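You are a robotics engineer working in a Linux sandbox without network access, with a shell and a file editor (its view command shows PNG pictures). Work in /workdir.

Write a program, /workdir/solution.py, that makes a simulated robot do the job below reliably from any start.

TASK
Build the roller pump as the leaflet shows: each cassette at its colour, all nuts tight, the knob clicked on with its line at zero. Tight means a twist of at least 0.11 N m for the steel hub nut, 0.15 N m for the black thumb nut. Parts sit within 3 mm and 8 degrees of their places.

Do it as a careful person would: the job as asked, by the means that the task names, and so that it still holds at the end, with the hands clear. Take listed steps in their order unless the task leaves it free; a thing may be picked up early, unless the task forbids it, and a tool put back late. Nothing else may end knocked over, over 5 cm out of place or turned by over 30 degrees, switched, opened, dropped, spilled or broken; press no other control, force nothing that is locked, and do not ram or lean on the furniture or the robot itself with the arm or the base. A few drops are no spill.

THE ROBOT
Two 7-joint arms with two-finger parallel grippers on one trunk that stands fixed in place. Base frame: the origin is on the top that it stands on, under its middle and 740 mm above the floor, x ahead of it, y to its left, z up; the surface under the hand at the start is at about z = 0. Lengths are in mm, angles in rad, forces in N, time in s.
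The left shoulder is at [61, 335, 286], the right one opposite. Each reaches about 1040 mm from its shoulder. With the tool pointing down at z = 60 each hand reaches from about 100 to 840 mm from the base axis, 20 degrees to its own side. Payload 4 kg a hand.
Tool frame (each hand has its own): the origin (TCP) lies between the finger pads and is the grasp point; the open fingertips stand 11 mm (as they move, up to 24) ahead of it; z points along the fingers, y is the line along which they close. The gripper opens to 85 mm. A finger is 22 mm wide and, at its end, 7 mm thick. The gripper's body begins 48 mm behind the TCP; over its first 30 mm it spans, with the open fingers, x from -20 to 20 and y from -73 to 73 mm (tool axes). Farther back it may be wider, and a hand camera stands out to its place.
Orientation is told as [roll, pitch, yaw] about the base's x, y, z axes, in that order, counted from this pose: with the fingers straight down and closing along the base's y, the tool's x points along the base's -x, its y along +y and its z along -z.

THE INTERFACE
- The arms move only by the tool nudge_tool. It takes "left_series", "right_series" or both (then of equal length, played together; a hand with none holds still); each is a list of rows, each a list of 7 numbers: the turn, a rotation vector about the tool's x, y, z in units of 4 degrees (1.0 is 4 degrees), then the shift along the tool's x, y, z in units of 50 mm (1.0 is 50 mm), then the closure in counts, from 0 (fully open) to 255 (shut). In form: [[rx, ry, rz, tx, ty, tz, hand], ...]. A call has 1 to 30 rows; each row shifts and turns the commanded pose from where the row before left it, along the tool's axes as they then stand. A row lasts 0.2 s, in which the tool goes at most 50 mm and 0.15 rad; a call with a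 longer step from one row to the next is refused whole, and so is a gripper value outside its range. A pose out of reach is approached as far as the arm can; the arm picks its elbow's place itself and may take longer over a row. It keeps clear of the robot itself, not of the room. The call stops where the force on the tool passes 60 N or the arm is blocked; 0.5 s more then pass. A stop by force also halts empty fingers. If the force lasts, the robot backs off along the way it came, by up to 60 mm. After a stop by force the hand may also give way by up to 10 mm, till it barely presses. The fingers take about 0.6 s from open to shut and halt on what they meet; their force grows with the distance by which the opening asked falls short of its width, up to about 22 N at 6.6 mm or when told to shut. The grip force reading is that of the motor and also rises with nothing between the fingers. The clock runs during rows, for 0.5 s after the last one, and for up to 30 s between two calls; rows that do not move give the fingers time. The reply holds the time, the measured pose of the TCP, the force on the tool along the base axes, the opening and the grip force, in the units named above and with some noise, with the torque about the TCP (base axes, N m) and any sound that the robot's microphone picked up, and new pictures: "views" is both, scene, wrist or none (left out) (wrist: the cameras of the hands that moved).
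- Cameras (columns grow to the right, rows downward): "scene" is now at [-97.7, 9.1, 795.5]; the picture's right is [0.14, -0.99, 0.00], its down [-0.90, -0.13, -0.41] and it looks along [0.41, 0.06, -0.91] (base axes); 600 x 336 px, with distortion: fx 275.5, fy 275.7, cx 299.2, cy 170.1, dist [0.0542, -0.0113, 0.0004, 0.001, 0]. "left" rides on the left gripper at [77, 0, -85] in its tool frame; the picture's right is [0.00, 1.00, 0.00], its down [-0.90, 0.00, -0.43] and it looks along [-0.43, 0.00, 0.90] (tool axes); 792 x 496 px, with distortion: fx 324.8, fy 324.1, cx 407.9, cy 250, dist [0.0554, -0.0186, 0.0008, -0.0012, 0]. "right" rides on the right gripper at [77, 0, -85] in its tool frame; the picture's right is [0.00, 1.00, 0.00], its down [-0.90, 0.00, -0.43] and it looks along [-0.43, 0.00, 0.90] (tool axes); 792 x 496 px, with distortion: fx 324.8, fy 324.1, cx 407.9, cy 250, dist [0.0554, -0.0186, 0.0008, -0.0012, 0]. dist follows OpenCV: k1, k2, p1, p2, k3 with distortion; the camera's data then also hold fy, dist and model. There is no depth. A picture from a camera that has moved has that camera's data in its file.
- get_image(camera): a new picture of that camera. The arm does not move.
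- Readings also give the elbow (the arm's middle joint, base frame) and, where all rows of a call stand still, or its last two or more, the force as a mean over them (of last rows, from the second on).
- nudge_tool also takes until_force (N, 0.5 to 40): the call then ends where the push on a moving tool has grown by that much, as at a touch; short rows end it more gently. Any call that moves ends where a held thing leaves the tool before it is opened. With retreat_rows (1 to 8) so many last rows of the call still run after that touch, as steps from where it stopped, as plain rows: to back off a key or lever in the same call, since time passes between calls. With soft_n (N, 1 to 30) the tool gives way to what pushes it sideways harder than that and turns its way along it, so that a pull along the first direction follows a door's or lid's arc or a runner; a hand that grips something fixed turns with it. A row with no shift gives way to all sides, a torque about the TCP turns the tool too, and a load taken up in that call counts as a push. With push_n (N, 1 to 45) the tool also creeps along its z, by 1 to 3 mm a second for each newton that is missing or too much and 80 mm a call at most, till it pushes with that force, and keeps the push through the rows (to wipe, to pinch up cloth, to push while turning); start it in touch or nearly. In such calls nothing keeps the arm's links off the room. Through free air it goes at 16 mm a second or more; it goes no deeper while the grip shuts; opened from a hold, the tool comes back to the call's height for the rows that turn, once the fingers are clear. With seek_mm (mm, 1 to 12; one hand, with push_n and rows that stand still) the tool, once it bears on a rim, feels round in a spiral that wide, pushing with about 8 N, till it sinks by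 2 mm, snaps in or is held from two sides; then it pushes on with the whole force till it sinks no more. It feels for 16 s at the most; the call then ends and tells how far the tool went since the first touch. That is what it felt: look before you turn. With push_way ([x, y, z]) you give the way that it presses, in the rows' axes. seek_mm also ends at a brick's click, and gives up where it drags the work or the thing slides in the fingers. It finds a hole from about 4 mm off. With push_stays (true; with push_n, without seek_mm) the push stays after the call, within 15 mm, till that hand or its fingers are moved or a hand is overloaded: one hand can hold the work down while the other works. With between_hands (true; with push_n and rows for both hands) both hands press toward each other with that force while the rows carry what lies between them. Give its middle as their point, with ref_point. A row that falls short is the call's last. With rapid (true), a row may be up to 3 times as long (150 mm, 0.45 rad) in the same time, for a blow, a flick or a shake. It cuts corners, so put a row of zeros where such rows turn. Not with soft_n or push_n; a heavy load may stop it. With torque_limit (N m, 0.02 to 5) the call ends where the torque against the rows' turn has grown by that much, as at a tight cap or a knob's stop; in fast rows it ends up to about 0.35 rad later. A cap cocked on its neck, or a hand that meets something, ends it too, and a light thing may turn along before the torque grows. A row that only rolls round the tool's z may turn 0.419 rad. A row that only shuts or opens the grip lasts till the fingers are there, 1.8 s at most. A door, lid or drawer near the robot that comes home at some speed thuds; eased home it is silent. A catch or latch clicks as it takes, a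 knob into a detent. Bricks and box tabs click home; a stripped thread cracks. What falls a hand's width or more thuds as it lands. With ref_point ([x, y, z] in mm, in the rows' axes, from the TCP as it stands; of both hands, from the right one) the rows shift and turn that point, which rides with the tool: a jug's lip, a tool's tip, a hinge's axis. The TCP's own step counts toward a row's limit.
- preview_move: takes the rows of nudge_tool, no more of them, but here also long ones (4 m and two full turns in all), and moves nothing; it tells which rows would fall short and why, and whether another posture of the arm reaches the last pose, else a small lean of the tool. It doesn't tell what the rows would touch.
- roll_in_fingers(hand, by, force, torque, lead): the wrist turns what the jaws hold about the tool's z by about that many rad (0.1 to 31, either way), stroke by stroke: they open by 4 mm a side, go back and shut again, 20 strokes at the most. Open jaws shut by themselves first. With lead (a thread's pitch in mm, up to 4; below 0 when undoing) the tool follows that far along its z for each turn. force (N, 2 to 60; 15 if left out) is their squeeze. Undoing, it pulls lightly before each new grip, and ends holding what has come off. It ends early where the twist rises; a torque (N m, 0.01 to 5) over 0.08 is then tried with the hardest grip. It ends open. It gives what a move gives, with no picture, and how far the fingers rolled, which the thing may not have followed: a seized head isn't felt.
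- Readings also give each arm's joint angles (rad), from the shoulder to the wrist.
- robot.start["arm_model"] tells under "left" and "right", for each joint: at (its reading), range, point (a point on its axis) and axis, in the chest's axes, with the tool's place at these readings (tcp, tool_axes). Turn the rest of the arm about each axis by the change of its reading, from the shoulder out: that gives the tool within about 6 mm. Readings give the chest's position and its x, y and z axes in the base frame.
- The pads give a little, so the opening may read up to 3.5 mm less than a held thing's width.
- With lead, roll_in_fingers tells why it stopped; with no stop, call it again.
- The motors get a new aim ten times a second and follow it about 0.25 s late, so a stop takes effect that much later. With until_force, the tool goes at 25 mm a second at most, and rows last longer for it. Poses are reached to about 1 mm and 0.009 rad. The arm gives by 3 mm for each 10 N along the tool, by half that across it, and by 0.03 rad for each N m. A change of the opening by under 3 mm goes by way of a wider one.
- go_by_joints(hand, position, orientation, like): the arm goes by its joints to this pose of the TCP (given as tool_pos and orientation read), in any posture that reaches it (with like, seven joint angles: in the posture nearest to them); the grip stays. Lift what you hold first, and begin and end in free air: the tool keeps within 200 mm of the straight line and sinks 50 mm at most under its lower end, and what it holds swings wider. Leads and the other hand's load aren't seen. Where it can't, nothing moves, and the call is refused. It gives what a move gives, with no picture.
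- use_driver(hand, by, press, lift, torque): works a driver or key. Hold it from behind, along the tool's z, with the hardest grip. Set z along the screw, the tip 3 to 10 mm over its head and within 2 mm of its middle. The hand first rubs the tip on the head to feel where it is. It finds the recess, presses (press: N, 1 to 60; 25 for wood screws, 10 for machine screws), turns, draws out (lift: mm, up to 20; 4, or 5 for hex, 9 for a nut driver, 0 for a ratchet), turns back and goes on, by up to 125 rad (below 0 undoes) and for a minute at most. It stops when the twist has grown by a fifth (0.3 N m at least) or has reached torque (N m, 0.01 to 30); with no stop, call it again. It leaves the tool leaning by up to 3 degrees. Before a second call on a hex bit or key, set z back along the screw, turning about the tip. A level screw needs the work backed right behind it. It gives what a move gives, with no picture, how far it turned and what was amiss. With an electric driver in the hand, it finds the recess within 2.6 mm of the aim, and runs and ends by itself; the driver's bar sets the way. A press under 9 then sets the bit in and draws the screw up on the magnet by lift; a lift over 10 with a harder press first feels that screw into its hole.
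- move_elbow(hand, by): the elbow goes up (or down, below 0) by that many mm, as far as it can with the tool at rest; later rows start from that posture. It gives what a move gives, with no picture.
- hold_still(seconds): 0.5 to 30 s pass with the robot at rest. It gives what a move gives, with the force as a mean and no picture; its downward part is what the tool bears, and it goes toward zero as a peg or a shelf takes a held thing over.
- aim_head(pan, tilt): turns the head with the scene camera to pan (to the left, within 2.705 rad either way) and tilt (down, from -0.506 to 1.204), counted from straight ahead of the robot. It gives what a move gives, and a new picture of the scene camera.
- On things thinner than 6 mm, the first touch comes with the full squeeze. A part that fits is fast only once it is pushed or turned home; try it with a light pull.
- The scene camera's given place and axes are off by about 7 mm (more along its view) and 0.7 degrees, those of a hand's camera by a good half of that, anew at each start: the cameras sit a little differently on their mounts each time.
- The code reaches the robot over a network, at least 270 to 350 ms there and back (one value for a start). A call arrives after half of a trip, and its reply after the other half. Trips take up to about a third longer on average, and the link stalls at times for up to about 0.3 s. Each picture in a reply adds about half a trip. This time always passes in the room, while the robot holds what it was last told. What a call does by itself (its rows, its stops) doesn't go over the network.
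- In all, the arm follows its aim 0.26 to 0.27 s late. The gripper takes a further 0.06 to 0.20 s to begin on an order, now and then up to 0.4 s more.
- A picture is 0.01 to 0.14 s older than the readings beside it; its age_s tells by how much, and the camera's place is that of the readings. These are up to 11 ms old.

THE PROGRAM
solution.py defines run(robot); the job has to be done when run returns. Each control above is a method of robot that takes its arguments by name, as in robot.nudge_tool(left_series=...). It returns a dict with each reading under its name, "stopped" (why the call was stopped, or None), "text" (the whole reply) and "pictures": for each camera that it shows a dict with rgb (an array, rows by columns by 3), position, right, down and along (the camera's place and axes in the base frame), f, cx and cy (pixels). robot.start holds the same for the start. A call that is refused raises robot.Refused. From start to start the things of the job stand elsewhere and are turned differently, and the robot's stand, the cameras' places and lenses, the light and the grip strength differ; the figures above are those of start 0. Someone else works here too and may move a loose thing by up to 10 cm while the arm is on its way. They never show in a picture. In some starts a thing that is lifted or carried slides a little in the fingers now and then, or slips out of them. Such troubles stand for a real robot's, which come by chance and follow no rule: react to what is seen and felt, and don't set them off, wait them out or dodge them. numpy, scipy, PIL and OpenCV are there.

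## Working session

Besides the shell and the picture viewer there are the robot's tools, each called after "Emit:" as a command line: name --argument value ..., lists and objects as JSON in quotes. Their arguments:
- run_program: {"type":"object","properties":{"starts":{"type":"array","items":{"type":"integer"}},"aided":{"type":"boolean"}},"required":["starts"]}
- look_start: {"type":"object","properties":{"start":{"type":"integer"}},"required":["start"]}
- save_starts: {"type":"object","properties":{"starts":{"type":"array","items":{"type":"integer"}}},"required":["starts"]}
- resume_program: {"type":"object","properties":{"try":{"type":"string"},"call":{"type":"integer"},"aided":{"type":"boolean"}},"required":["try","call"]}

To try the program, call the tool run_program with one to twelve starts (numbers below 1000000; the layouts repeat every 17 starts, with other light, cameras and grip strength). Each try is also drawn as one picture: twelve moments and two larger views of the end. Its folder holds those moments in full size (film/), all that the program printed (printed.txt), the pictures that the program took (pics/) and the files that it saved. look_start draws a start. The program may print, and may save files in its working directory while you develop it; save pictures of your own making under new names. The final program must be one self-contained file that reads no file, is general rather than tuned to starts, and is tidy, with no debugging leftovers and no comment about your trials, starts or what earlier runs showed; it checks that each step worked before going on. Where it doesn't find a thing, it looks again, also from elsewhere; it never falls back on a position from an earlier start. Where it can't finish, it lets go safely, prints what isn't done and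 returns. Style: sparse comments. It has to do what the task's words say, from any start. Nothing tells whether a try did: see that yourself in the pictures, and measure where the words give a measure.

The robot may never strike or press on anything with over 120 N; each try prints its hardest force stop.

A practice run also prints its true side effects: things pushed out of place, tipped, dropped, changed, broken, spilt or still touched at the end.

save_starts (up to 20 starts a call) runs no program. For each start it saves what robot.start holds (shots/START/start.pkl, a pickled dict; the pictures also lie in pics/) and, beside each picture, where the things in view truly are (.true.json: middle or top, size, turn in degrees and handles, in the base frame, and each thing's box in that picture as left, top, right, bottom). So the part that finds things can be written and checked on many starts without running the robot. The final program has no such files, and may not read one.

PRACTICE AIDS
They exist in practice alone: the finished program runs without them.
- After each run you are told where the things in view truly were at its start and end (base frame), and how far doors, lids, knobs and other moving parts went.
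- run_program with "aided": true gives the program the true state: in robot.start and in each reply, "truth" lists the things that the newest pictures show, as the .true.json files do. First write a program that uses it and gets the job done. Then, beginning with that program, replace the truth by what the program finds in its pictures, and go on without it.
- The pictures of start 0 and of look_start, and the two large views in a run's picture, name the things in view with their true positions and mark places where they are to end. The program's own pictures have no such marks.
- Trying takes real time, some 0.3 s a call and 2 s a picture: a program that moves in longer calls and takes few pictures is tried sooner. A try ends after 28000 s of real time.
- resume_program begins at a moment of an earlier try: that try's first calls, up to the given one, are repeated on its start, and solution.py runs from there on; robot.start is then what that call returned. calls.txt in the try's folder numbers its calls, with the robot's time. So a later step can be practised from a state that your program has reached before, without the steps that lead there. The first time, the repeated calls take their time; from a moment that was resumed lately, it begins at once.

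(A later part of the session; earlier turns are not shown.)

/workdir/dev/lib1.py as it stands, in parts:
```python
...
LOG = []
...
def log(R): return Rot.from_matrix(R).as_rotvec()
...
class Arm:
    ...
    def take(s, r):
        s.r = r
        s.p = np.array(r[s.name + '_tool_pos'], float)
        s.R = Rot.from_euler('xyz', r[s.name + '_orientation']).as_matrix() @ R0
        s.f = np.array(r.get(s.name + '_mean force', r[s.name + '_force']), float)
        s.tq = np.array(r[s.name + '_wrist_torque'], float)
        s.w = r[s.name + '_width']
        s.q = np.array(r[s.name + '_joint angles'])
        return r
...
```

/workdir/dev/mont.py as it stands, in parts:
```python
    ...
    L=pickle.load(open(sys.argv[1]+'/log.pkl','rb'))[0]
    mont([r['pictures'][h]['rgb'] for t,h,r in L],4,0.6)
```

Emit:
run_program --starts '[1,2,4,6,7,8,9,10,12,13,14,16]' --aided true

```text
start 1: the program ran to its end; ended at 70 s after 30 calls; force stops 0; side effects: none; picture: runs/007_start1/film.png
truly, at the start (base frame, mm): pump rotor middle [153.0, 150.0, 16.0], turned -70.0 degrees; pump roller middle [339.0, 161.0, 9.0], turned 99.0 degrees; pump roller middle [367.0, 197.0, 9.0], turned -90.0 degrees; rotor plate middle [259.0, 88.0, 7.0], turned 123.0 degrees; blue hose cassette middle [199.0, -208.0, 18.0], turned 160.0 degrees; orange hose cassette middle [-10.0, -206.0, 18.0], turned -35.0 degrees; pump guard middle [301.0, -234.0, 16.0], turned -83.0 degrees; steel hub nut middle [345.0, 73.0, 7.0], turned -25.0 degrees; black thumb nut middle [226.0, -330.0, 7.0], turned 168.0 degrees; black thumb nut middle [384.0, -436.0, 7.0], turned -100.0 degrees; speed knob middle [393.0, 336.0, 9.0], turned -11.0 degrees; leaflet middle [535.0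, -101.0, 133.0], turned -103.0 degrees; pump drive middle [273.0, -50.0, 54.0], turned -90.0 degrees; guard rest middle [301.0, -234.0, 7.0], turned -83.0 degrees
truly, at the end (base frame, mm): pump rotor middle [153.0, 150.0, 16.0], turned -70.0 degrees; pump roller middle [167.0, 65.0, 9.0], turned 126.0 degrees; rotor plate middle [259.0, 88.0, 7.0], turned 123.0 degrees; blue hose cassette middle [199.0, -208.0, 18.0], turned 160.0 degrees; orange hose cassette middle [-10.0, -206.0, 18.0], turned -35.0 degrees; pump guard middle [301.0, -234.0, 16.0], turned -83.0 degrees; black thumb nut middle [226.0, -330.0, 7.0], turned 168.0 degrees; black thumb nut middle [384.0, -436.0, 7.0], turned -100.0 degrees; speed knob middle [393.0, 336.0, 9.0], turned -11.0 degrees; pump drive middle [273.0, -50.0, 54.0], turned -90.0 degrees; guard rest middle [301.0, -234.0, 7.0], turned -83.0 degrees; leaflet middle [535.0, -101.0, 133.0], turned -103.0 degrees
16

start 2: the program ran to its end; ended at 78 s after 33 calls; force stops 0; side effects: none; picture: runs/007_start2/film.png
truly, at the start (base frame, mm): pump rotor middle [409.0, 125.0, 16.0], turned 89.0 degrees; pump roller middle [356.0, 9.0, 9.0], turned 78.0 degrees; pump roller middle [340.0, 82.0, 9.0], turned -146.0 degrees; pump roller middle [216.0, 79.0, 9.0], turned -40.0 degrees; pump roller middle [384.0, 47.0, 9.0], turned -45.0 degrees; rotor plate middle [254.0, -351.0, 7.0], turned -171.0 degrees; blue hose cassette middle [159.0, -313.0, 18.0], turned 1.0 degrees; pump guard middle [382.0, -367.0, 16.0], turned -94.0 degrees; steel hub nut middle [376.0, -59.0, 7.0], turned 43.0 degrees; black thumb nut middle [285.0, -464.0, 7.0], turned -19.0 degrees; black thumb nut middle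 [353.0, -515.0, 7.0], turned -114.0 degrees; speed knob middle [483.0, 127.0, 9.0], turned -88.0 degrees; leaflet middle [573.0, -330.0, 133.0], turned -76.0 degrees; pump drive middle [323.0, -200.0, 54.0], turned -90.0 degrees; guard rest middle [382.0, -367.0, 7.0], turned -94.0 degrees
truly, at the end (base frame, mm): pump rotor middle [409.0, 125.0, 16.0], turned 89.0 degrees; pump roller middle [340.0, 82.0, 9.0], turned -146.0 degrees; pump roller middle [216.0, 79.0, 9.0], turned -40.0 degrees; rotor plate middle [254.0, -351.0, 7.0], turned -171.0 degrees; blue hose cassette middle [159.0, -313.0, 18.0], turned 1.0 degrees; orange hose cassette middle [161.0, -459.0, 18.0], turned 62.0 degrees; pump guard middle [382.0, -367.0, 16.0], turned -94.0 degrees; steel hub nut middle [376.0, -59.0, 7.0], turned 43.0 degrees; black thumb nut middle [285.0, -464.0, 7.0], turned -19.0 degrees; black thumb nut middle [353.0, -515.0, 7.0], turned -114.0 degrees; pump drive middle [323.0, -200.0, 54.0], turned -90.0 degrees; guard rest middle [382.0, -367.0, 7.0], turned -94.0 degrees; leaflet middle [573.0, -330.0, 133.0], turned -76.0 degrees
16

start 4: the program ran to its end; ended at 79 s after 32 calls; force stops 0; side effects: none; picture: runs/007_start4/film.png
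truly, at the start (base frame, mm): pump rotor middle [392.0, 178.0, 16.0], turned 116.0 degrees; pump roller middle [307.0, 83.0, 9.0], turned 121.0 degrees; pump roller middle [129.0, 172.0, 9.0], turned -19.0 degrees; pump roller middle [318.0, 4.0, 9.0], turned 40.0 degrees; rotor plate middle [128.0, -104.0, 7.0], turned 115.0 degrees; blue hose cassette middle [105.0, -220.0, 18.0], turned -70.0 degrees; orange hose cassette middle [188.0, -351.0, 18.0], turned 78.0 degrees; pump guard middle [341.0, -343.0, 16.0], turned -99.0 degrees; steel hub nut middle [232.0, 4.0, 7.0], turned -96.0 degrees; black thumb nut middle [219.0, -426.0, 7.0], turned -65.0 degrees; black thumb nut middle [488.0, -382.0, 7.0], turned -120.0 degrees; speed knob middle [328.0, 264.0, 9.0], turned 11.0 degrees; leaflet middle [536.0, -110.0, 133.0], turned -101.0 degrees; pump drive middle [273.0, -150.0, 54.0], turned -90.0 degrees; guard rest middle [341.0, -343.0, 7.0], turned -99.0 degrees
truly, at the end (base frame, mm): pump rotor middle [392.0, 178.0, 16.0], turned 116.0 degrees; pump roller middle [129.0, 172.0, 9.0], turned -19.0 degrees; pump roller middle [203.0, 44.0, 9.0], turned -119.0 degrees; rotor plate middle [128.0, -104.0, 7.0], turned 115.0 degrees; blue hose cassette middle [105.0, -220.0, 18.0], turned -70.0 degrees; orange hose cassette middle [188.0, -351.0, 18.0], turned 78.0 degrees; pump guard middle [341.0, -343.0, 16.0], turned -99.0 degrees; steel hub nut middle [232.0, 4.0, 7.0], turned -96.0 degrees; black thumb nut middle [219.0, -426.0, 7.0], turned -65.0 degrees; black thumb nut middle [488.0, -382.0, 7.0], turned -120.0 degrees; speed knob middle [328.0, 264.0, 9.0], turned 11.0 degrees; pump drive middle [273.0, -150.0, 54.0], turned -90.0 degrees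; guard rest middle [341.0, -343.0, 7.0], turned -99.0 degrees; leaflet middle [536.0, -110.0, 133.0], turned -101.0 degrees
16

start 6: the program ran to its end; ended at 83 s after 33 calls; force stops 0; side effects: none; picture: runs/007_start6/film.png
truly, at the start (base frame, mm): pump rotor middle [300.0, 285.0, 16.0], turned -77.0 degrees; pump roller middle [103.0, -128.0, 9.0], turned 139.0 degrees; pump roller middle [121.0, 128.0, 9.0], turned 72.0 degrees; pump roller middle [319.0, 60.0, 9.0], turned -11.0 degrees; pump roller middle [264.0, 73.0, 9.0], turned -42.0 degrees; rotor plate middle [191.0, 0.0, 7.0], turned -137.0 degrees; blue hose cassette middle [174.0, -332.0, 18.0], turned -120.0 degrees; orange hose cassette middle [-7.0, -449.0, 18.0], turned 27.0 degrees; pump guard middle [315.0, -323.0, 16.0], turned -71.0 degrees; steel hub nut middle [402.0, 117.0, 7.0], turned 15.0 degrees; black thumb nut middle [239.0, -511.0, 7.0], turned 41.0 degrees; black thumb nut middle [293.0, -453.0, 7.0], turned 0.0 degrees; speed knob middle [430.0, 212.0, 9.0], turned 178.0 degrees; leaflet middle [505.0, -212.0, 133.0], turned -92.0 degrees; pump drive middle [273.0, -150.0, 54.0], turned -90.0 degrees; guard rest middle [315.0, -323.0, 7.0], turned -71.0 degrees
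truly, at the end (base frame, mm): pump rotor middle [300.0, 285.0, 16.0], turned -77.0 degrees; pump roller middle [103.0, -128.0, 9.0], turned 139.0 degrees; pump roller middle [121.0, 128.0, 9.0], turned 72.0 degrees; pump roller middle [319.0, 60.0, 9.0], turned -11.0 degrees; pump roller middle [264.0, 73.0, 9.0], turned -42.0 degrees; rotor plate middle [191.0, 0.0, 7.0], turned -137.0 degrees; blue hose cassette middle [174.0, -332.0, 18.0], turned -120.0 degrees; orange hose cassette middle [-7.0, -449.0, 18.0], turned 27.0 degrees; pump guard middle [315.0, -323.0, 16.0], turned -71.0 degrees; steel hub nut middle [402.0, 117.0, 7.0], turned 15.0 degrees; black thumb nut middle [239.0, -511.0, 7.0], turned 41.0 degrees; black thumb nut middle [293.0, -453.0, 7.0], turned 0.0 degrees; speed knob middle [430.0, 212.0, 9.0], turned 178.0 degrees; pump drive middle [273.0, -150.0, 54.0], turned -90.0 degrees; guard rest middle [315.0, -323.0, 7.0], turned -71.0 degrees; leaflet middle [505.0, -212.0, 133.0], turned -92.0 degrees
16

start 7: the program ran to its end; ended at 71 s after 30 calls; force stops 0; side effects: none; picture: runs/007_start7/film.png
truly, at the start (base frame, mm): pump rotor middle [132.0, 158.0, 16.0], turned -25.0 degrees; pump roller middle [106.0, 249.0, 9.0], turned -46.0 degrees; pump roller middle [273.0, 230.0, 9.0], turned 14.0 degrees; pump roller middle [274.0, 155.0, 9.0], turned 99.0 degrees; rotor plate middle [386.0, 319.0, 7.0], turned 21.0 degrees; blue hose cassette middle [267.0, -207.0, 18.0], turned 22.0 degrees; orange hose cassette middle [92.0, -210.0, 18.0], turned -24.0 degrees; pump guard middle [405.0, -212.0, 16.0], turned -93.0 degrees; steel hub nut middle [265.0, 115.0, 7.0], turned 119.0 degrees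; black thumb nut middle [296.0, -304.0, 7.0], turned 94.0 degrees; black thumb nut middle [486.0, -271.0, 7.0], turned 121.0 degrees; speed knob middle [317.0, 353.0, 9.0], turned 94.0 degrees; pump drive middle [323.0, 0.0, 54.0], turned -90.0 degrees; leaflet middle [547.0, 103.0, 133.0], turned -91.0 degrees; guard rest middle [405.0, -212.0, 7.0], turned -93.0 degrees
truly, at the end (base frame, mm): pump rotor middle [132.0, 158.0, 16.0], turned -25.0 degrees; pump roller middle [106.0, 249.0, 9.0], turned -46.0 degrees; rotor plate middle [386.0, 319.0, 7.0], turned 21.0 degrees; blue hose cassette middle [267.0, -207.0, 18.0], turned 22.0 degrees; orange hose cassette middle [92.0, -210.0, 18.0], turned -24.0 degrees; pump guard middle [405.0, -212.0, 16.0], turned -93.0 degrees; steel hub nut middle [265.0, 115.0, 7.0], turned 119.0 degrees; black thumb nut middle [296.0, -304.0, 7.0], turned 94.0 degrees; black thumb nut middle [486.0, -271.0, 7.0], turned 121.0 degrees; speed knob middle [317.0, 353.0, 9.0], turned 94.0 degrees; pump drive middle [323.0, 0.0, 54.0], turned -90.0 degrees; guard rest middle [405.0, -212.0, 7.0], turned -93.0 degrees; leaflet middle [547.0, 103.0, 133.0], turned -91.0 degrees
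16

start 8: the program ran to its end; ended at 79 s after 32 calls; force stops 0; side effects: none; picture: runs/007_start8/film.png
truly, at the start (base frame, mm): pump rotor middle [130.0, -54.0, 16.0], turned 62.0 degrees; pump roller middle [124.0, 262.0, 9.0], turned 15.0 degrees; pump roller middle [286.0, 183.0, 9.0], turned -120.0 degrees; rotor plate middle [382.0, 277.0, 7.0], turned 119.0 degrees; blue hose cassette middle [205.0, -203.0, 18.0], turned 83.0 degrees; orange hose cassette middle [85.0, -213.0, 18.0], turned 72.0 degrees; pump guard middle [312.0, -240.0, 16.0], turned -85.0 degrees; steel hub nut middle [221.0, 135.0, 7.0], turned 154.0 degrees; black thumb nut middle [247.0, -319.0, 7.0], turned -20.0 degrees; black thumb nut middle [340.0, -380.0, 7.0], turned 175.0 degrees; speed knob middle [306.0, 237.0, 9.0], turned 178.0 degrees; leaflet middle [520.0, -77.0, 133.0], turned -73.0 degrees; pump drive middle [273.0, -50.0, 54.0], turned -90.0 degrees; guard rest middle [312.0, -240.0, 7.0], turned -85.0 degrees
truly, at the end (base frame, mm): pump rotor middle [130.0, -54.0, 16.0], turned 62.0 degrees; pump roller middle [124.0, 262.0, 9.0], turned 15.0 degrees; rotor plate middle [382.0, 277.0, 7.0], turned 119.0 degrees; blue hose cassette middle [205.0, -203.0, 18.0], turned 83.0 degrees; orange hose cassette middle [85.0, -213.0, 18.0], turned 72.0 degrees; pump guard middle [312.0, -240.0, 16.0], turned -85.0 degrees; steel hub nut middle [221.0, 135.0, 7.0], turned 154.0 degrees; black thumb nut middle [247.0, -319.0, 7.0], turned -20.0 degrees; black thumb nut middle [340.0, -380.0, 7.0], turned 175.0 degrees; speed knob middle [306.0, 237.0, 9.0], turned 178.0 degrees; pump drive middle [273.0, -50.0, 54.0], turned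 -90.0 degrees; guard rest middle [312.0, -240.0, 7.0], turned -85.0 degrees; leaflet middle [520.0, -77.0, 133.0], turned -73.0 degrees
16

start 9: the program ran to its end; ended at 79 s after 31 calls; force stops 0; side effects: none; picture: runs/007_start9/film.png
truly, at the start (base frame, mm): pump rotor middle [298.0, -20.0, 16.0], turned -31.0 degrees; pump roller middle [233.0, -32.0, 9.0], turned -10.0 degrees; pump roller middle [183.0, 117.0, 9.0], turned -163.0 degrees; pump roller middle [281.0, 96.0, 9.0], turned 139.0 degrees; pump roller middle [278.0, 175.0, 9.0], turned 62.0 degrees; rotor plate middle [133.0, 3.0, 7.0], turned 83.0 degrees; blue hose cassette middle [275.0, -377.0, 18.0], turned 136.0 degrees; pump guard middle [374.0, -403.0, 16.0], turned -93.0 degrees; steel hub nut middle [380.0, 46.0, 7.0], turned -106.0 degrees; black thumb nut middle [321.0, -529.0, 7.0], turned -145.0 degrees; black thumb nut middle [474.0, -485.0, 7.0], turned 153.0 degrees; speed knob middle [433.0, 168.0, 9.0], turned -108.0 degrees; leaflet middle [564.0, -190.0, 133.0], turned -77.0 degrees; pump drive middle [323.0, -200.0, 54.0], turned -90.0 degrees; guard rest middle [374.0, -403.0, 7.0], turned -93.0 degrees
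truly, at the end (base frame, mm): pump rotor middle [298.0, -20.0, 16.0], turned -31.0 degrees; pump roller middle [233.0, -32.0, 9.0], turned -10.0 degrees; pump roller middle [183.0, 117.0, 9.0], turned -163.0 degrees; pump roller middle [281.0, 96.0, 9.0], turned 139.0 degrees; pump roller middle [278.0, 175.0, 9.0], turned 62.0 degrees; rotor plate middle [133.0, 3.0, 7.0], turned 83.0 degrees; blue hose cassette middle [275.0, -377.0, 18.0], turned 136.0 degrees; orange hose cassette middle [132.0, -470.0, 18.0], turned 139.0 degrees; pump guard middle [374.0, -403.0, 16.0], turned -93.0 degrees; steel hub nut middle [380.0, 46.0, 7.0], turned -106.0 degrees; black thumb nut middle [321.0, -529.0, 7.0], turned -145.0 degrees; black thumb nut middle [474.0, -485.0, 7.0], turned 153.0 degrees; speed knob middle [433.0, 168.0, 9.0], turned -108.0 degrees; pump drive middle [323.0, -200.0, 54.0], turned -90.0 degrees; guard rest middle [374.0, -403.0, 7.0], turned -93.0 degrees; leaflet middle [564.0, -190.0, 133.0], turned -77.0 degrees
16

start 10: the program ran to its end; ended at 79 s after 32 calls; force stops 0; side effects: none; picture: runs/007_start10/film.png
truly, at the start (base frame, mm): pump rotor middle [376.0, 248.0, 16.0], turned 108.0 degrees; pump roller middle [252.0, -31.0, 9.0], turned 38.0 degrees; pump roller middle [272.0, -78.0, 9.0], turned 99.0 degrees; pump roller middle [301.0, 24.0, 9.0], turned 179.0 degrees; rotor plate middle [150.0, 14.0, 7.0], turned -164.0 degrees; blue hose cassette middle [127.0, -217.0, 18.0], turned 63.0 degrees; orange hose cassette middle [179.0, -370.0, 18.0], turned -42.0 degrees; pump guard middle [293.0, -393.0, 16.0], turned -72.0 degrees; steel hub nut middle [366.0, -41.0, 7.0], turned 76.0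 degrees; black thumb nut middle [224.0, -561.0, 7.0], turned -77.0 degrees; black thumb nut middle [410.0, -581.0, 7.0], turned 5.0 degrees; speed knob middle [568.0, 133.0, 9.0], turned 69.0 degrees; leaflet middle [593.0, -167.0, 133.0], turned -98.0 degrees; pump drive middle [323.0, -200.0, 54.0], turned -90.0 degrees; guard rest middle [293.0, -393.0, 7.0], turned -72.0 degrees
truly, at the end (base frame, mm): pump rotor middle [376.0, 248.0, 16.0], turned 108.0 degrees; pump roller middle [252.0, -31.0, 9.0], turned 38.0 degrees; pump roller middle [272.0, -78.0, 9.0], turned 99.0 degrees; rotor plate middle [150.0, 14.0, 7.0], turned -164.0 degrees; blue hose cassette middle [127.0, -217.0, 18.0], turned 63.0 degrees; orange hose cassette middle [179.0, -370.0, 18.0], turned -42.0 degrees; pump guard middle [293.0, -393.0, 16.0], turned -72.0 degrees; steel hub nut middle [366.0, -41.0, 7.0], turned 76.0 degrees; black thumb nut middle [224.0, -561.0, 7.0], turned -77.0 degrees; black thumb nut middle [410.0, -581.0, 7.0], turned 5.0 degrees; pump drive middle [323.0, -200.0, 54.0], turned -90.0 degrees; guard rest middle [293.0, -393.0, 7.0], turned -72.0 degrees; leaflet middle [593.0, -167.0, 133.0], turned -98.0 degrees
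16

start 12: the program ran to its end; ended at 83 s after 33 calls; force stops 0; side effects: none; picture: runs/007_start12/film.png
truly, at the start (base frame, mm): pump rotor middle [526.0, 220.0, 16.0], turned -154.0 degrees; pump roller middle [336.0, 87.0, 9.0], turned -130.0 degrees; pump roller middle [320.0, 256.0, 9.0], turned -1.0 degrees; pump roller middle [299.0, 84.0, 9.0], turned -117.0 degrees; pump roller middle [306.0, 135.0, 9.0], turned -123.0 degrees; rotor plate middle [85.0, 173.0, 7.0], turned 60.0 degrees; blue hose cassette middle [171.0, -311.0, 18.0], turned -84.0 degrees; pump guard middle [336.0, -284.0, 16.0], turned -70.0 degrees; steel hub nut middle [422.0, 100.0, 7.0], turned 1.0 degrees; black thumb nut middle [385.0, -414.0, 7.0], turned -98.0 degrees; black thumb nut middle [368.0, -473.0, 7.0], turned -156.0 degrees; speed knob middle [289.0, 303.0, 9.0], turned -174.0 degrees; leaflet middle [602.0, -78.0, 133.0], turned -100.0 degrees; pump drive middle [323.0, -100.0, 54.0], turned -90.0 degrees; guard rest middle [336.0, -284.0, 7.0], turned -70.0 degrees
truly, at the end (base frame, mm): pump rotor middle [526.0, 220.0, 16.0], turned -154.0 degrees; pump roller middle [336.0, 87.0, 9.0], turned -130.0 degrees; pump roller middle [320.0, 256.0, 9.0], turned -1.0 degrees; pump roller middle [299.0, 84.0, 9.0], turned -117.0 degrees; pump roller middle [306.0, 135.0, 9.0], turned -123.0 degrees; rotor plate middle [85.0, 173.0, 7.0], turned 60.0 degrees; blue hose cassette middle [171.0, -311.0, 18.0], turned -84.0 degrees; orange hose cassette middle [189.0, -477.0, 18.0], turned -22.0 degrees; pump guard middle [336.0, -284.0, 16.0], turned -70.0 degrees; steel hub nut middle [422.0, 100.0, 7.0], turned 1.0 degrees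; black thumb nut middle [385.0, -414.0, 7.0], turned -98.0 degrees; black thumb nut middle [368.0, -473.0, 7.0], turned -156.0 degrees; speed knob middle [289.0, 303.0, 9.0], turned -174.0 degrees; pump drive middle [323.0, -100.0, 54.0], turned -90.0 degrees; guard rest middle [336.0, -284.0, 7.0], turned -70.0 degrees; leaflet middle [602.0, -78.0, 133.0], turned -100.0 degrees
16

start 13: the program ran to its end; ended at 72 s after 31 calls; force stops 0; side effects: none; picture: runs/007_start13/film.png
truly, at the start (base frame, mm): pump rotor middle [274.0, 153.0, 16.0], turned 178.0 degrees; pump roller middle [150.0, 239.0, 9.0], turned -166.0 degrees; pump roller middle [244.0, 238.0, 9.0], turned -41.0 degrees; pump roller middle [198.0, 169.0, 9.0], turned -127.0 degrees; pump roller middle [129.0, 313.0, 9.0], turned 30.0 degrees; rotor plate middle [68.0, 115.0, 7.0], turned 58.0 degrees; blue hose cassette middle [53.0, -178.0, 18.0], turned 12.0 degrees; orange hose cassette middle [167.0, -215.0, 18.0], turned -98.0 degrees; pump guard middle [301.0, -240.0, 16.0], turned -88.0 degrees; steel hub nut middle [339.0, 250.0, 7.0], turned -112.0 degrees; black thumb nut middle [146.0, -332.0, 7.0], turned -111.0 degrees; black thumb nut middle [235.0, -318.0, 7.0], turned 172.0 degrees; speed knob middle [277.0, 290.0, 9.0], turned -151.0 degrees; leaflet middle [454.0, -39.0, 133.0], turned -92.0 degrees; pump drive middle [223.0, 0.0, 54.0], turned -90.0 degrees; guard rest middle [301.0, -240.0, 7.0], turned -88.0 degrees
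truly, at the end (base frame, mm): pump rotor middle [274.0, 153.0, 16.0], turned 178.0 degrees; pump roller middle [150.0, 239.0, 9.0], turned -166.0 degrees; pump roller middle [244.0, 238.0, 9.0], turned -41.0 degrees; pump roller middle [198.0, 169.0, 9.0], turned -127.0 degrees; pump roller middle [129.0, 313.0, 9.0], turned 30.0 degrees; rotor plate middle [68.0, 115.0, 7.0], turned 58.0 degrees; blue hose cassette middle [53.0, -178.0, 18.0], turned 12.0 degrees; orange hose cassette middle [167.0, -215.0, 18.0], turned -98.0 degrees; pump guard middle [301.0, -240.0, 16.0], turned -88.0 degrees; steel hub nut middle [339.0, 250.0, 7.0], turned -112.0 degrees; black thumb nut middle [146.0, -332.0, 7.0], turned -111.0 degrees; black thumb nut middle [235.0, -318.0, 7.0], turned 172.0 degrees; speed knob middle [277.0, 290.0, 9.0], turned -151.0 degrees; pump drive middle [223.0, 0.0, 54.0], turned -90.0 degrees; leaflet middle [454.0, -39.0, 133.0], turned -92.0 degrees; guard rest middle [301.0, -240.0, 7.0], turned -88.0 degrees
16

start 14: the program ran to its end; ended at 76 s after 32 calls; force stops 0; side effects: none; picture: runs/007_start14/film.png
truly, at the start (base frame, mm): pump rotor middle [126.0, 189.0, 16.0], turned 23.0 degrees; pump roller middle [366.0, 150.0, 9.0], turned -30.0 degrees; rotor plate middle [370.0, 69.0, 7.0], turned -31.0 degrees; blue hose cassette middle [271.0, -251.0, 18.0], turned 86.0 degrees; orange hose cassette middle [170.0, -387.0, 18.0], turned 99.0 degrees; pump guard middle [375.0, -281.0, 16.0], turned -80.0 degrees; steel hub nut middle [478.0, 202.0, 7.0], turned 129.0 degrees; black thumb nut middle [398.0, -394.0, 7.0], turned -145.0 degrees; black thumb nut middle [470.0, -394.0, 7.0],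 turned 6.0 degrees; speed knob middle [360.0, 231.0, 9.0], turned 119.0 degrees; leaflet middle [550.0, -141.0, 133.0], turned -89.0 degrees; pump drive middle [323.0, -100.0, 54.0], turned -90.0 degrees; guard rest middle [375.0, -281.0, 7.0], turned -80.0 degrees
truly, at the end (base frame, mm): pump rotor middle [126.0, 189.0, 16.0], turned 23.0 degrees; pump roller middle [220.0, 72.0, 9.0], turned 177.0 degrees; pump roller middle [193.0, 107.0, 9.0], turned -115.0 degrees; blue hose cassette middle [271.0, -251.0, 18.0], turned 86.0 degrees; orange hose cassette middle [170.0, -387.0, 18.0], turned 99.0 degrees; pump guard middle [375.0, -281.0, 16.0], turned -80.0 degrees; black thumb nut middle [398.0, -394.0, 7.0], turned -145.0 degrees; black thumb nut middle [470.0, -394.0, 7.0], turned 6.0 degrees; pump drive middle [323.0, -100.0, 54.0], turned -90.0 degrees; guard rest middle [375.0, -281.0, 7.0], turned -80.0 degrees; leaflet middle [550.0, -141.0, 133.0], turned -89.0 degrees
16

start 16: the program ran to its end; ended at 82 s after 33 calls; force stops 0; side effects: none; picture: runs/007_start16/film.png
truly, at the start (base frame, mm): pump rotor middle [324.0, 78.0, 16.0], turned -101.0 degrees; pump roller middle [297.0, -71.0, 9.0], turned 17.0 degrees; rotor plate middle [137.0, -115.0, 7.0], turned -119.0 degrees; blue hose cassette middle [240.0, -354.0, 18.0], turned 116.0 degrees; pump guard middle [376.0, -380.0, 16.0], turned -77.0 degrees; steel hub nut middle [361.0, -67.0, 7.0], turned -123.0 degrees; black thumb nut middle [294.0, -535.0, 7.0], turned 81.0 degrees; black thumb nut middle [377.0, -550.0, 7.0], turned 137.0 degrees; speed knob middle [443.0, 151.0, 9.0], turned 33.0 degrees; leaflet middle [556.0, -222.0,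 133.0], turned -92.0 degrees; pump drive middle [323.0, -200.0, 54.0], turned -90.0 degrees; guard rest middle [376.0, -380.0, 7.0], turned -77.0 degrees
truly, at the end (base frame, mm): pump rotor middle [324.0, 78.0, 16.0], turned -101.0 degrees; pump roller middle [285.0, -35.0, 9.0], turned -96.0 degrees; pump roller middle [297.0, -71.0, 9.0], turned 17.0 degrees; rotor plate middle [137.0, -115.0, 7.0], turned -119.0 degrees; blue hose cassette middle [240.0, -354.0, 18.0], turned 116.0 degrees; orange hose cassette middle [115.0, -512.0, 18.0], turned -97.0 degrees; pump guard middle [376.0, -380.0, 16.0], turned -77.0 degrees; black thumb nut middle [294.0, -535.0, 7.0], turned 81.0 degrees; black thumb nut middle [377.0, -550.0, 7.0], turned 137.0 degrees; speed knob middle [443.0, 151.0, 9.0], turned 33.0 degrees; pump drive middle [323.0, -200.0, 54.0], turned -90.0 degrees; guard rest middle [376.0, -380.0, 7.0], turned -77.0 degrees; leaflet middle [556.0, -222.0, 133.0], turned -92.0 degrees
16
```

```bash
cd /workdir/dev
cat > p0_head.py <<'E'
"""Builds the roller pump in the order of its leaflet."""
import cv2
import numpy as np
from scipy.spatial.transform import Rotation

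TAU = 2 * np.pi
UP = np.array([0.0, 0.0, 1.0])
FLIP = np.diag([-1.0, 1.0, -1.0])
CAM_AT = np.array([77.0, 0.0, -85.0])
CAM_TILT = np.radians(25.5)
CAM_AXES = np.array([[0, 1, 0], [-np.cos(CAM_TILT), 0, -np.sin(CAM_TILT)],
                     [-np.sin(CAM_TILT), 0, np.cos(CAM_TILT)]]).T


# ---------------------------------------------------------------- geometry

def norm(v):
    return float(np.linalg.norm(v))


def turn(vector):
    return Rotation.from_rotvec(vector).as_matrix()


def turn_of(matrix):
    return Rotation.from_matrix(matrix).as_rotvec()


def about_z(angle):
    c, s = np.cos(angle), np.sin(angle)
    return np.array([[c, -s, 0], [s, c, 0], [0, 0, 1.0]])


def wrap(angle, period=TAU):
    return (angle + period / 2) % period - period / 2


def attitude(yaw, lean=(0.0, 0.0)):
    """Tool axes: fingers down, turned by yaw, then leant about a level axis."""
    return turn([lean[0], lean[1], 0]) @ about_z(yaw) @ FLIP


def yaw_and_lean(axes):
    pivot = np.cross(-UP, axes[:, 2])
    lean = pivot * np.arctan2(norm(pivot), -axes[2, 2]) / max(norm(pivot), 1e-9)
    level = turn(-lean) @ axes @ FLIP
    return np.arctan2(level[1, 0], level[0, 0]), lean[:2]


def tip_reach(width):
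    """How far the fingertips stand ahead of the TCP at this opening."""
    return 11.2 + 0.925 * (np.sqrt(57.15 ** 2 - (width / 2 - 4.9) ** 2) - 43.0)


class Pose:
    def __init__(self, pos, axes=None):
        self.pos = np.array(pos, float)
        self.axes = np.eye(3) if axes is None else axes

    @classmethod
    def level(cls, x, y, z, yaw):
        return cls([x, y, z], about_z(yaw))

    @property
    def yaw(self):
        return np.arctan2(self.axes[1, 0], self.axes[0, 0])

    def __mul__(self, other):
        return Pose(self.out(other.pos), self.axes @ other.axes)

    def inverse(self):
        return Pose(-self.axes.T @ self.pos, self.axes.T)

    def out(self, points):
        return np.asarray(points, float) @ self.axes.T + self.pos

    def into(self, points):
        return (np.asarray(points, float) - self.pos) @ self.axes

    def shifted(self, by):
        return Pose(self.pos + by, self.axes)

E
cat > p1_vision.py <<'E'

# ---------------------------------------------------------------- pictures

def tool_pose(reply, hand):
    angles = reply[hand + '_orientation']
    return Pose(reply[hand + '_tool_pos'], Rotation.from_euler('xyz', angles).as_matrix() @ FLIP)


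class Camera:
    """A hand camera: its error on the mount, and the bias of its reported axes."""

    def __init__(self):
        self.error = np.zeros(6)
        self.biases = []

    def mount(self, error=None):
        error = self.error if error is None else error
        return Pose(CAM_AT + error[:3], CAM_AXES @ turn(error[3:]))


class View:
    def __init__(self, reply, hand, camera):
        pic = reply['pictures'][hand]
        self.camera, self.width = camera, reply[hand + '_width']
        self.rgb = pic['rgb'].astype(np.float32)
        self.lens = np.array([[pic['f'], 0, pic['cx']], [0, pic['fy'], pic['cy']], [0, 0, 1.0]])
        self.dist = np.array(pic['dist'], float)
        self.read = tool_pose(reply, hand)
        told = np.array([pic['right'], pic['down'], pic['along']]).T
        self.told = Rotation.from_matrix(told @ CAM_AXES.T).as_matrix()
        if len(camera.biases) < 8:
            camera.biases.append(turn_of(self.read.axes @ self.told.T))
        self.clear = self.beside_gripper()

    @property
    def tool(self):
        # The camera's reported axes are finer than the tool's orientation reading.
        return Pose(self.read.pos, turn(np.mean(self.camera.biases, 0)) @ self.told)

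    @property
    def eye(self):
        return self.tool * self.camera.mount()

    def pixels(self, q):
        depth = np.maximum(q[..., 2], 1e-3)
        x, y = np.clip(q[..., 0] / depth, -1.6, 1.6), np.clip(q[..., 1] / depth, -1.2, 1.2)
        k1, k2, p1, p2, k3 = self.dist
        r2 = x * x + y * y
        k = 1 + r2 * (k1 + r2 * (k2 + r2 * k3))
        u = x * k + 2 * p1 * x * y + p2 * (r2 + 2 * x * x)
        v = y * k + p1 * (r2 + 2 * y * y) + 2 * p2 * x * y
        return np.stack([u, v], -1) * self.lens.diagonal()[:2] + self.lens[:2, 2]

    def project(self, points):
        return self.pixels(self.eye.into(points))

    def on_level(self, uv, z):
        flat = cv2.undistortPoints(np.array(uv, float).reshape(-1, 1, 2), self.lens, self.dist)[:, 0]
        eye = self.eye
        rays = np.c_[flat, np.ones(len(flat))] @ eye.axes.T
        return eye.pos + rays * ((z - eye.pos[2]) / np.minimum(rays[:, 2], -1e-3))[:, None]

    def sample(self, uv, image=None):
        image = self.rgb if image is None else image
        grid = np.atleast_3d(uv.reshape(-1, 1, 2) if uv.ndim < 3 else uv).astype(np.float32)
        found = cv2.remap(image, grid, None, cv2.INTER_LINEAR)
        return found.reshape(uv.shape[:-1] + image.shape[2:])

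    def cover(self, mask, uv):
        hull = cv2.convexHull(np.round(uv).astype(np.int32))
        cv2.fillConvexPoly(mask, hull, 0)

    def beside_gripper(self):
        """1 where the picture shows the room, 0 on the gripper and at the border."""
        mask = np.zeros(self.rgb.shape[:2], np.float32)
        mask[2:-2, 2:-2] = 1
        mount = self.camera.mount()
        for centre, half in gripper_boxes(self.width)[:-2]:
            self.cover(mask, self.pixels(mount.into(centre + CORNERS * half)))
        return mask


CORNERS = np.array([[x, y, z] for x in (-1, 1) for y in (-1, 1) for z in (-1, 1)], float)


def gripper_boxes(width):
    """Middle and half size, in the tool frame, of pads, knuckles, links, body, wrist and camera."""
    h, tip = width / 2, tip_reach(width)
    boxes = []
    for s in (-1, 1):
        boxes += [([0, s * (h + 3.5), tip - 19], [11, 3.8, 19]),
                  ([0, s * (h + 9), tip - 33], [8, 6, 17]),
                  ([0, s * (h + 15), tip - 48], [19, 14, 12]),
                  ([0, s * (0.4 * h + 33), tip - 68], [19, 0.1 * h + 20, 17])]
    boxes += [([0, 0, -95], [30, 42, 30]), ([0, 0, -190], [44, 44, 90]), ([70, 0, -100], [30, 24, 26])]
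    return [(np.array(c, float), np.array(s, float)) for c, s in boxes]


# An outline is a table with a row for each sample of an edge: point, outward normal,
# tangent, and the change of colour expected along the normal (zero for any).
ANY = np.zeros(3)
LIGHTER = np.ones(3) / np.sqrt(3)


def edge_rows(points, normals, tangents, change):
    return np.hstack([points, *(np.broadcast_to(v, points.shape) for v in (normals, tangents, change))])


def circle(x, y, z, radius, change=ANY, span=(0, TAU), gap=1.5):
    count = max(12, int(radius * (span[1] - span[0]) / gap))
    a = span[0] + (np.arange(count) + 0.5) / count * (span[1] - span[0])
    out = np.c_[np.cos(a), np.sin(a), 0 * a]
    return edge_rows([x, y, z] + radius * out, out, np.cross(UP, out), change)


def line(a, b, change=ANY, gap=1.5):
    """The outward side is on the right, seen from above."""
    a, b = np.array(a, float), np.array(b, float)
    along = (b - a) / norm(b - a)
    t = np.linspace(1.2, norm(b - a) - 1.2, max(2, int(norm(b - a) / gap)))
    return edge_rows(a + t[:, None] * along, np.cross(along, UP), along, change)


def rectangle(x, y, z, half_x, half_y, change=ANY, gap=1.5):
    c = [(x + i * half_x, y + j * half_y, z) for i, j in ((-1, -1), (1, -1), (1, 1), (-1, 1))]
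    return np.vstack([line(c[k], c[(k + 1) % 4], change, gap) for k in range(4)])


def flanks(x, y, low, high, radius, eye, change=ANY, gap=1.5):
    """The two sides of an upright cylinder as they show from eye."""
    to_eye = np.array([eye[0] - x, eye[1] - y, 0])
    away = max(norm(to_eye), radius + 0.1)
    z = np.arange(low, high, gap)[:, None] * UP
    sides = [about_z(s * np.arccos(radius / away)) @ to_eye / away for s in (-1, 1)]
    return np.vstack([edge_rows([x, y, 0] + radius * out + z, out, UP, change) for out in sides])


def edge_pixels(view, pose, outline):
    """Pixels and pixel normals of an outline whose pose is given in the camera's frame."""
    q = pose.out(outline[:, :3])
    uv = view.pixels(q)
    along = view.pixels(q + 0.2 * outline[:, 6:9] @ pose.axes.T) - uv
    out = view.pixels(q + 0.2 * outline[:, 3:6] @ pose.axes.T) - uv
    normal = along[:, ::-1] * [1, -1] / np.maximum(np.linalg.norm(along, axis=1, keepdims=True), 1e-9)
    return uv, normal * np.where((normal * out).sum(1, keepdims=True) < 0, -1, 1)


def edge_strength(view, uv, normal, change, offsets):
    """Relative step of colour across each edge sample, at these offsets in pixels."""
    along = normal[:, ::-1] * [1, -1]
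    spots = uv[:, None] + normal[:, None] * offsets[None, :, None]
    inner, outer = (sum(view.sample(spots + (s * normal + t * along)[:, None]) for t in (-0.7, 0.7)) / 2
                    for s in (-0.9, 0.9))
    step = (outer - inner) / ((outer + inner).mean(-1, keepdims=True) / 2 + 25)
    signed = np.maximum((step * change[:, None]).sum(-1), 0)
    return np.where(change.any(1)[:, None], signed, np.linalg.norm(step, axis=-1))


def find_edges(view, uv, normal, change, reach):
    """Offset in pixels to the best edge near each sample, and its weight."""
    offsets = np.arange(-reach - 0.5, reach + 0.75, 0.5)
    strength = cv2.GaussianBlur(edge_strength(view, uv, normal, change, offsets), (5, 1), 1.0)
    left, mid, right = strength[:, :-2], strength[:, 1:-1], strength[:, 2:]
    peaks = np.where((mid >= left) & (mid > right), mid, 0)
    best = (peaks * np.exp(-0.5 * (offsets[1:-1] / reach) ** 2)).argmax(1)
    l, m, r, height = (a[np.arange(len(uv)), best] for a in (left, mid, right, peaks))
    offset = offsets[best + 1] + 0.25 * np.clip((r - l) / np.maximum(2 * m - l - r, 1e-6), -1, 1)
    return offset, np.clip((height - 0.02) / 0.10, 0, 1)


def fit_outline(views, outline_from, pose_in, start, spread, reaches):
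    """Fits parameters so that an outline lies on the edges in the views.

    pose_in(x, view) is the outline's pose in the camera's frame; spread says how far
    each parameter is likely to be from its start. Returns them and the share of the
    outline in view that lies on an edge.
    """
    start, spread = np.array(start, float), np.array(spread, float)
    x, share = start.copy(), 0.0
    for reach in reaches:
        rows, misses, weights = [], [], []
        for view in views:
            pose = pose_in(x, view)
            outline = outline_from(pose.inverse().pos)
            outline = outline[view.sample(view.pixels(pose.out(outline[:, :3])), view.clear) > 0.99]
            if len(outline) < 4:
                continue
            uv, normal = edge_pixels(view, pose, outline)
            offset, weight = find_edges(view, uv, normal, outline[:, 9:], reach)
            moved = [view.pixels(pose_in(x + d, view).out(outline[:, :3])) for d in np.diag(spread * 1e-3)]
            rows.append(np.stack([((m - uv) * normal).sum(1) * 1e3 for m in moved], 1))
            misses.append(offset)
            weights.append(weight)
        if not rows:
            return x, 0.0
        jac, miss, weight = np.vstack(rows), np.concatenate(misses), np.concatenate(weights)
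        step = np.zeros(len(x))
        for scale in np.geomspace(reach, max(0.35, reach / 6), 6):
            w = weight / (1 + ((miss - jac @ step) / scale) ** 2) ** 2
            step = np.linalg.solve(jac.T @ (jac * w[:, None]) + np.eye(len(x)),
                                   jac.T @ (w * miss) - (x - start) / spread)
        x = x + step * spread
        share = float(np.mean((np.abs(miss - jac @ step) < 0.9) * np.minimum(1, 2 * weight)))
    return x, share

E
cat > data.py <<'E'
import pickle, glob, sys
def src(*names):
    return ''.join(open('/workdir/dev/'+n).read() for n in names)
def load(path):
    d=pickle.load(open(path+'/log.pkl','rb')); return d
def mont(ims,cols,scale,out='/tmp/a.png'):
    import cv2, numpy as np
    ims=[cv2.resize(np.ascontiguousarray(i),None,fx=scale,fy=scale,interpolation=cv2.INTER_AREA if scale<1 else cv2.INTER_CUBIC) for i in ims]
    while len(ims)%cols: ims.append(np.zeros_like(ims[0]))
    cv2.imwrite(out,np.clip(np.vstack([np.hstack(ims[i:i+cols]) for i in range(0,len(ims),cols)]),0,255).astype(np.uint8)[:,:,::-1])
E
cat > t_geo.py <<'E'
from data import *
exec(src('p0_head.py','p1_vision.py'))
RED=np.array([1.,0,0]); BLUE=np.array([0,0,1.])
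def marks(g):
    return np.vstack([rectangle(x,s*g[2],0,g[3],g[4],RED if s>0 else BLUE,1.0) for x in g[:2] for s in (1,-1)])
g=[-20,49,61.6,3.6,10.7]
out=[]
for path in sorted(glob.glob('../runs/007*'))+['../runs/006_start0']:
    D=load(path); dr=[t for t in D[0][0][2]['truth']+D[0][-1][2]['truth'] if t['name']=='pump drive'][0]['centre']
    for hand in ('left','right'):
        cam=Camera()
        V=[(t,View(r,h,cam)) for t,h,r in D[0] if h==hand and t in('cal','survey')]
        V=[v for t,v in V if t=='cal']
        def pose_in(x,v):
            P=Pose.level(x[6],x[7],60,x[8]); 
            return (v.tool*cam.mount(x[:6])).inverse()*Pose(P.pos,P.axes*(1+x[9]))
        x0=[0]*6+[dr[0],dr[1],0,0]
        sp=[6]*3+[.02]*3+[5,5,.03,1e-5]
        x,sh=fit_outline(V,lambda e:marks(g),pose_in,x0,sp,[16,14,8,4,2,2])
        sp[9]=.05
        x2,sh2=fit_outline(V,lambda e:marks(g),pose_in,x,sp,[2,2,2])
        print(path[-8:],hand,x[:3].round(2),x[3:6].round(4),(x[6:8]-dr[:2]).round(2),x[8].round(4),'sh %.2f'%sh,'scale %.4f z %.2f'%(x2[9],x2[2]-x[2]))
E
python3 t_geo.py
```

```text
7_start1 left [ 2.72 -4.16 -3.37] [-0.0061 -0.0022  0.0003] [ 0.7 -0.1] -0.0009 sh 1.00 scale -0.0019 z 0.36
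7_start1 right [ 1.08 -0.27 -9.29] [0.002  0.0002 0.0029] [ 0.61 -0.08] -0.0027 sh 1.00 scale 0.0133 z -2.51
_start10 left [-2.91  1.86  0.22] [ 0.0012 -0.0033 -0.0008] [0.78 0.19] -0.0001 sh 1.00 scale -0.0031 z 0.54
_start10 right [0.6  6.31 5.86] [-0.0034 -0.0006 -0.0003] [0.61 0.09] -0.0021 sh 1.00 scale 0.0157 z -2.69
_start12 left [ 1.12 -4.16  7.77] [-0.0074 -0.0068  0.0021] [ 0.65 -0.  ] -0.0037 sh 1.00 scale 0.0148 z -2.49
_start12 right [1.16 2.14 2.99] [-0.0096  0.0051  0.0011] [ 0.58 -0.1 ] -0.0005 sh 1.00 scale 0.0000 z 0.01
_start13 left [-2.33 -2.49 -3.46] [-0.0036  0.0007  0.0004] [0.67 0.06] -0.0081 sh 1.00 scale -0.0006 z 0.11
_start13 right [0.93 0.35 1.88] [ 0.0017 -0.0059  0.0018] [0.57 0.16] -0.0028 sh 1.00 scale 0.0170 z -2.98
_start14 left [-1.57  5.16 -5.62] [ 0.0022 -0.0044  0.0001] [ 0.61 -0.01] 0.0011 sh 1.00 scale -0.0084 z 1.52
_start14 right [ 3.17  3.27 -0.04] [-0.0049 -0.005  -0.0058] [ 0.53 -0.12] 0.0041 sh 1.00 scale -0.0126 z 2.24
_start16 left [ 2.76 -0.91 -6.6 ] [-0.0045 -0.0001 -0.0013] [0.6  0.13] -0.0026 sh 1.00 scale 0.0067 z -1.24
_start16 right [ 4.31 -5.25 -8.11] [-0.0011 -0.0027  0.0022] [0.81 0.34] -0.01 sh 1.00 scale -0.0006 z 0.12
7_start2 left [-2.38 -0.64  3.31] [-0.0012  0.0047  0.0025] [0.81 0.18] -0.0054 sh 1.00 scale 0.0173 z -3.05
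7_start2 right [ 0.47  0.04 -5.98] [0.0038 0.0011 0.0002] [0.65 0.02] -0.0025 sh 1.00 scale -0.0004 z 0.07
7_start4 left [-1.85  2.35  7.24] [0.0037 0.0006 0.0001] [0.65 0.2 ] -0.0025 sh 1.00 scale -0.0034 z 0.57
7_start4 right [ 3.73  3.   -7.01] [-0.0062  0.0022 -0.0033] [ 0.6 -0. ] 0.0051 sh 1.00 scale -0.0030 z 0.56
7_start6 left [ 1.22 -0.34  4.18] [-0.002  -0.0018 -0.0023] [ 0.53 -0.13] -0.0018 sh 0.97 scale 0.0237 z -4.07
7_start6 right [-5.33 -0.53  5.73] [0.0018 0.0041 0.0008] [ 0.55 -0.  ] -0.005 sh 1.00 scale -0.0037 z 0.62
7_start7 left [-2.48  0.52 -4.96] [-0.0076 -0.0061 -0.0073] [0.7 0.2] 0.0024 sh 1.00 scale 0.0017 z -0.31
7_start7 right [-0.52 -0.64  2.32] [-0.0004  0.0037 -0.0003] [0.57 0.02] 0.0032 sh 1.00 scale -0.0008 z 0.14
7_start8 left [0.77 1.63 6.11] [-0.0192  0.0009 -0.0011] [0.67 0.1 ] 0.0005 sh 0.93 scale 0.0016 z -0.19
7_start8 right [ 0.52 -4.01 -2.99] [ 0.005  -0.0041 -0.0035] [0.64 0.09] -0.002 sh 1.00 scale -0.0010 z 0.18
7_start9 left [-1.26  2.15  3.65] [-0.0024  0.0039 -0.0016] [0.8  0.14] -0.0011 sh 1.00 scale 0.0010 z -0.17
7_start9 right [ 0.15 -0.87 -0.09] [-0.0025  0.0091  0.0037] [0.61 0.06] 0.0016 sh 1.00 scale 0.0023 z -0.41
6_start0 left [-1.69 -0.19  2.7 ] [-0.0048  0.002   0.0094] [0.63 0.09] -0.0055 sh 1.00 scale -0.0112 z 1.93
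6_start0 right [-2.62 -0.71  7.  ] [-0.0131 -0.004  -0.0069] [0.66 0.05] -0.0005 sh 1.00 scale -0.0016 z 0.27
```

```bash
cd /workdir/dev && python3 - <<'E'
s=open('t_geo.py').read()
s=s.replace("V=[v for t,v in V if t=='cal']","A=[v for t,v in V]; V=[v for t,v in V if t=='cal']")
s=s.replace("        sp[9]=.05\n","        V=A; x,sh=fit_outline(V,lambda e:marks(g),pose_in,x,sp,[5,3,2,2])\n        sp[9]=.05\n")
open('t_geo.py','w').write(s)
E
python3 t_geo.py
```

```text
7_start1 left [ 1.67 -4.16 -3.58] [-0.0005 -0.0021 -0.0002] [ 0.69 -0.11] -0.0003 sh 1.00 scale -0.0009 z 0.12
7_start1 right [ 1.24 -0.91 -9.25] [0.0011 0.0038 0.002 ] [ 0.6  -0.12] -0.0006 sh 1.00 scale -0.0003 z 0.05
_start10 left [-3.08  1.84  0.19] [ 0.0021 -0.0032 -0.0006] [0.78 0.19] -0.0003 sh 1.00 scale 0.0005 z -0.10
_start10 right [0.43 6.13 5.71] [-0.0022  0.0011 -0.0027] [0.59 0.04] 0.0007 sh 1.00 scale 0.0015 z -0.21
_start12 left [ 0.6  -4.03  7.63] [-0.0046 -0.0064 -0.0019] [ 0.64 -0.05] 0.0003 sh 1.00 scale 0.0001 z -0.01
_start12 right [1.43 1.76 3.04] [-0.0111  0.007   0.0017] [ 0.58 -0.11] -0.0003 sh 1.00 scale 0.0002 z -0.03
_start13 left [-3.08 -2.74 -3.67] [ 0.0004  0.0044 -0.0068] [ 0.67 -0.07] 0.0 sh 1.00 scale 0.0005 z -0.06
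_start13 right [ 0.96 -0.13  1.8 ] [ 0.0016 -0.0027  0.0005] [0.57 0.08] -0.0005 sh 1.00 scale 0.0031 z -0.49
_start14 left [-1.2   5.47 -5.58] [ 0.0003 -0.0061  0.0004] [0.62 0.04] 0.0 sh 1.00 scale 0.0009 z -0.12
_start14 right [3.28 2.82 0.11] [-0.0056 -0.0038 -0.001 ] [ 0.53 -0.05] 0.0002 sh 0.99 scale -0.0024 z 0.35
_start16 left [ 2.57 -1.25 -6.65] [-0.0035  0.0022 -0.003 ] [0.61 0.09] -0.0001 sh 1.00 scale -0.0001 z 0.03
_start16 right [ 4.1  -5.83 -8.17] [-0.0004  0.0028 -0.0072] [0.81 0.2 ] 0.0008 sh 1.00 scale 0.0007 z -0.09
7_start2 left [-2.36 -0.59  3.31] [-0.0013  0.0062 -0.0036] [0.8  0.09] 0.0009 sh 1.00 scale 0.0012 z -0.22
7_start2 right [ 0.38 -0.2  -6.08] [ 0.0044  0.003  -0.002 ] [ 0.65 -0.01] 0.0003 sh 1.00 scale 0.0011 z -0.16
7_start4 left [-1.72  2.15  7.25] [ 0.003   0.0024 -0.0023] [0.65 0.17] 0.0004 sh 1.00 scale 0.0004 z -0.07
7_start4 right [ 3.8   2.59 -7.  ] [-0.0067  0.0031  0.0013] [0.6  0.05] 0.0012 sh 1.00 scale -0.0005 z 0.09
7_start6 left [ 1.15 -0.46  4.13] [-0.0015 -0.0007 -0.0038] [ 0.53 -0.16] -0.0 sh 0.98 scale 0.0009 z -0.15
7_start6 right [-5.44 -0.95  5.71] [ 0.0024  0.0077 -0.0034] [ 0.54 -0.07] 0.0002 sh 1.00 scale -0.0011 z 0.18
7_start7 left [-2.87  0.1  -5.02] [-0.0055 -0.0045 -0.005 ] [0.69 0.22] 0.001 sh 1.00 scale -0.0001 z 0.01
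7_start7 right [-0.56 -0.91  2.34] [-0.0002  0.0042  0.0031] [0.56 0.07] 0.0002 sh 1.00 scale -0.0013 z 0.18
7_start8 left [-0.36  1.73  5.97] [-0.013   0.0003 -0.0011] [0.68 0.12] 0.0002 sh 0.99 scale -0.0023 z 0.31
7_start8 right [ 0.4  -4.29 -3.01] [ 0.0055 -0.0024 -0.0044] [0.63 0.08] -0.0006 sh 1.00 scale -0.0005 z 0.07
7_start9 left [-1.37  1.96  3.63] [-0.0018  0.0052 -0.0027] [0.8  0.12] 0.0005 sh 1.00 scale -0.0038 z 0.66
7_start9 right [-0.07 -1.11 -0.1 ] [-0.0013  0.01    0.0052] [0.61 0.08] 0.0006 sh 1.00 scale -0.0006 z 0.09
6_start0 left [-1.67 -0.05  2.71] [-0.0049 -0.0008  0.0156] [0.63 0.18] -0.0123 sh 1.00 scale -0.0112 z 1.91
6_start0 right [-2.57 -0.77  7.02] [-0.0134 -0.0028 -0.0095] [0.66 0.  ] 0.0024 sh 1.00 scale -0.0018 z 0.29
```

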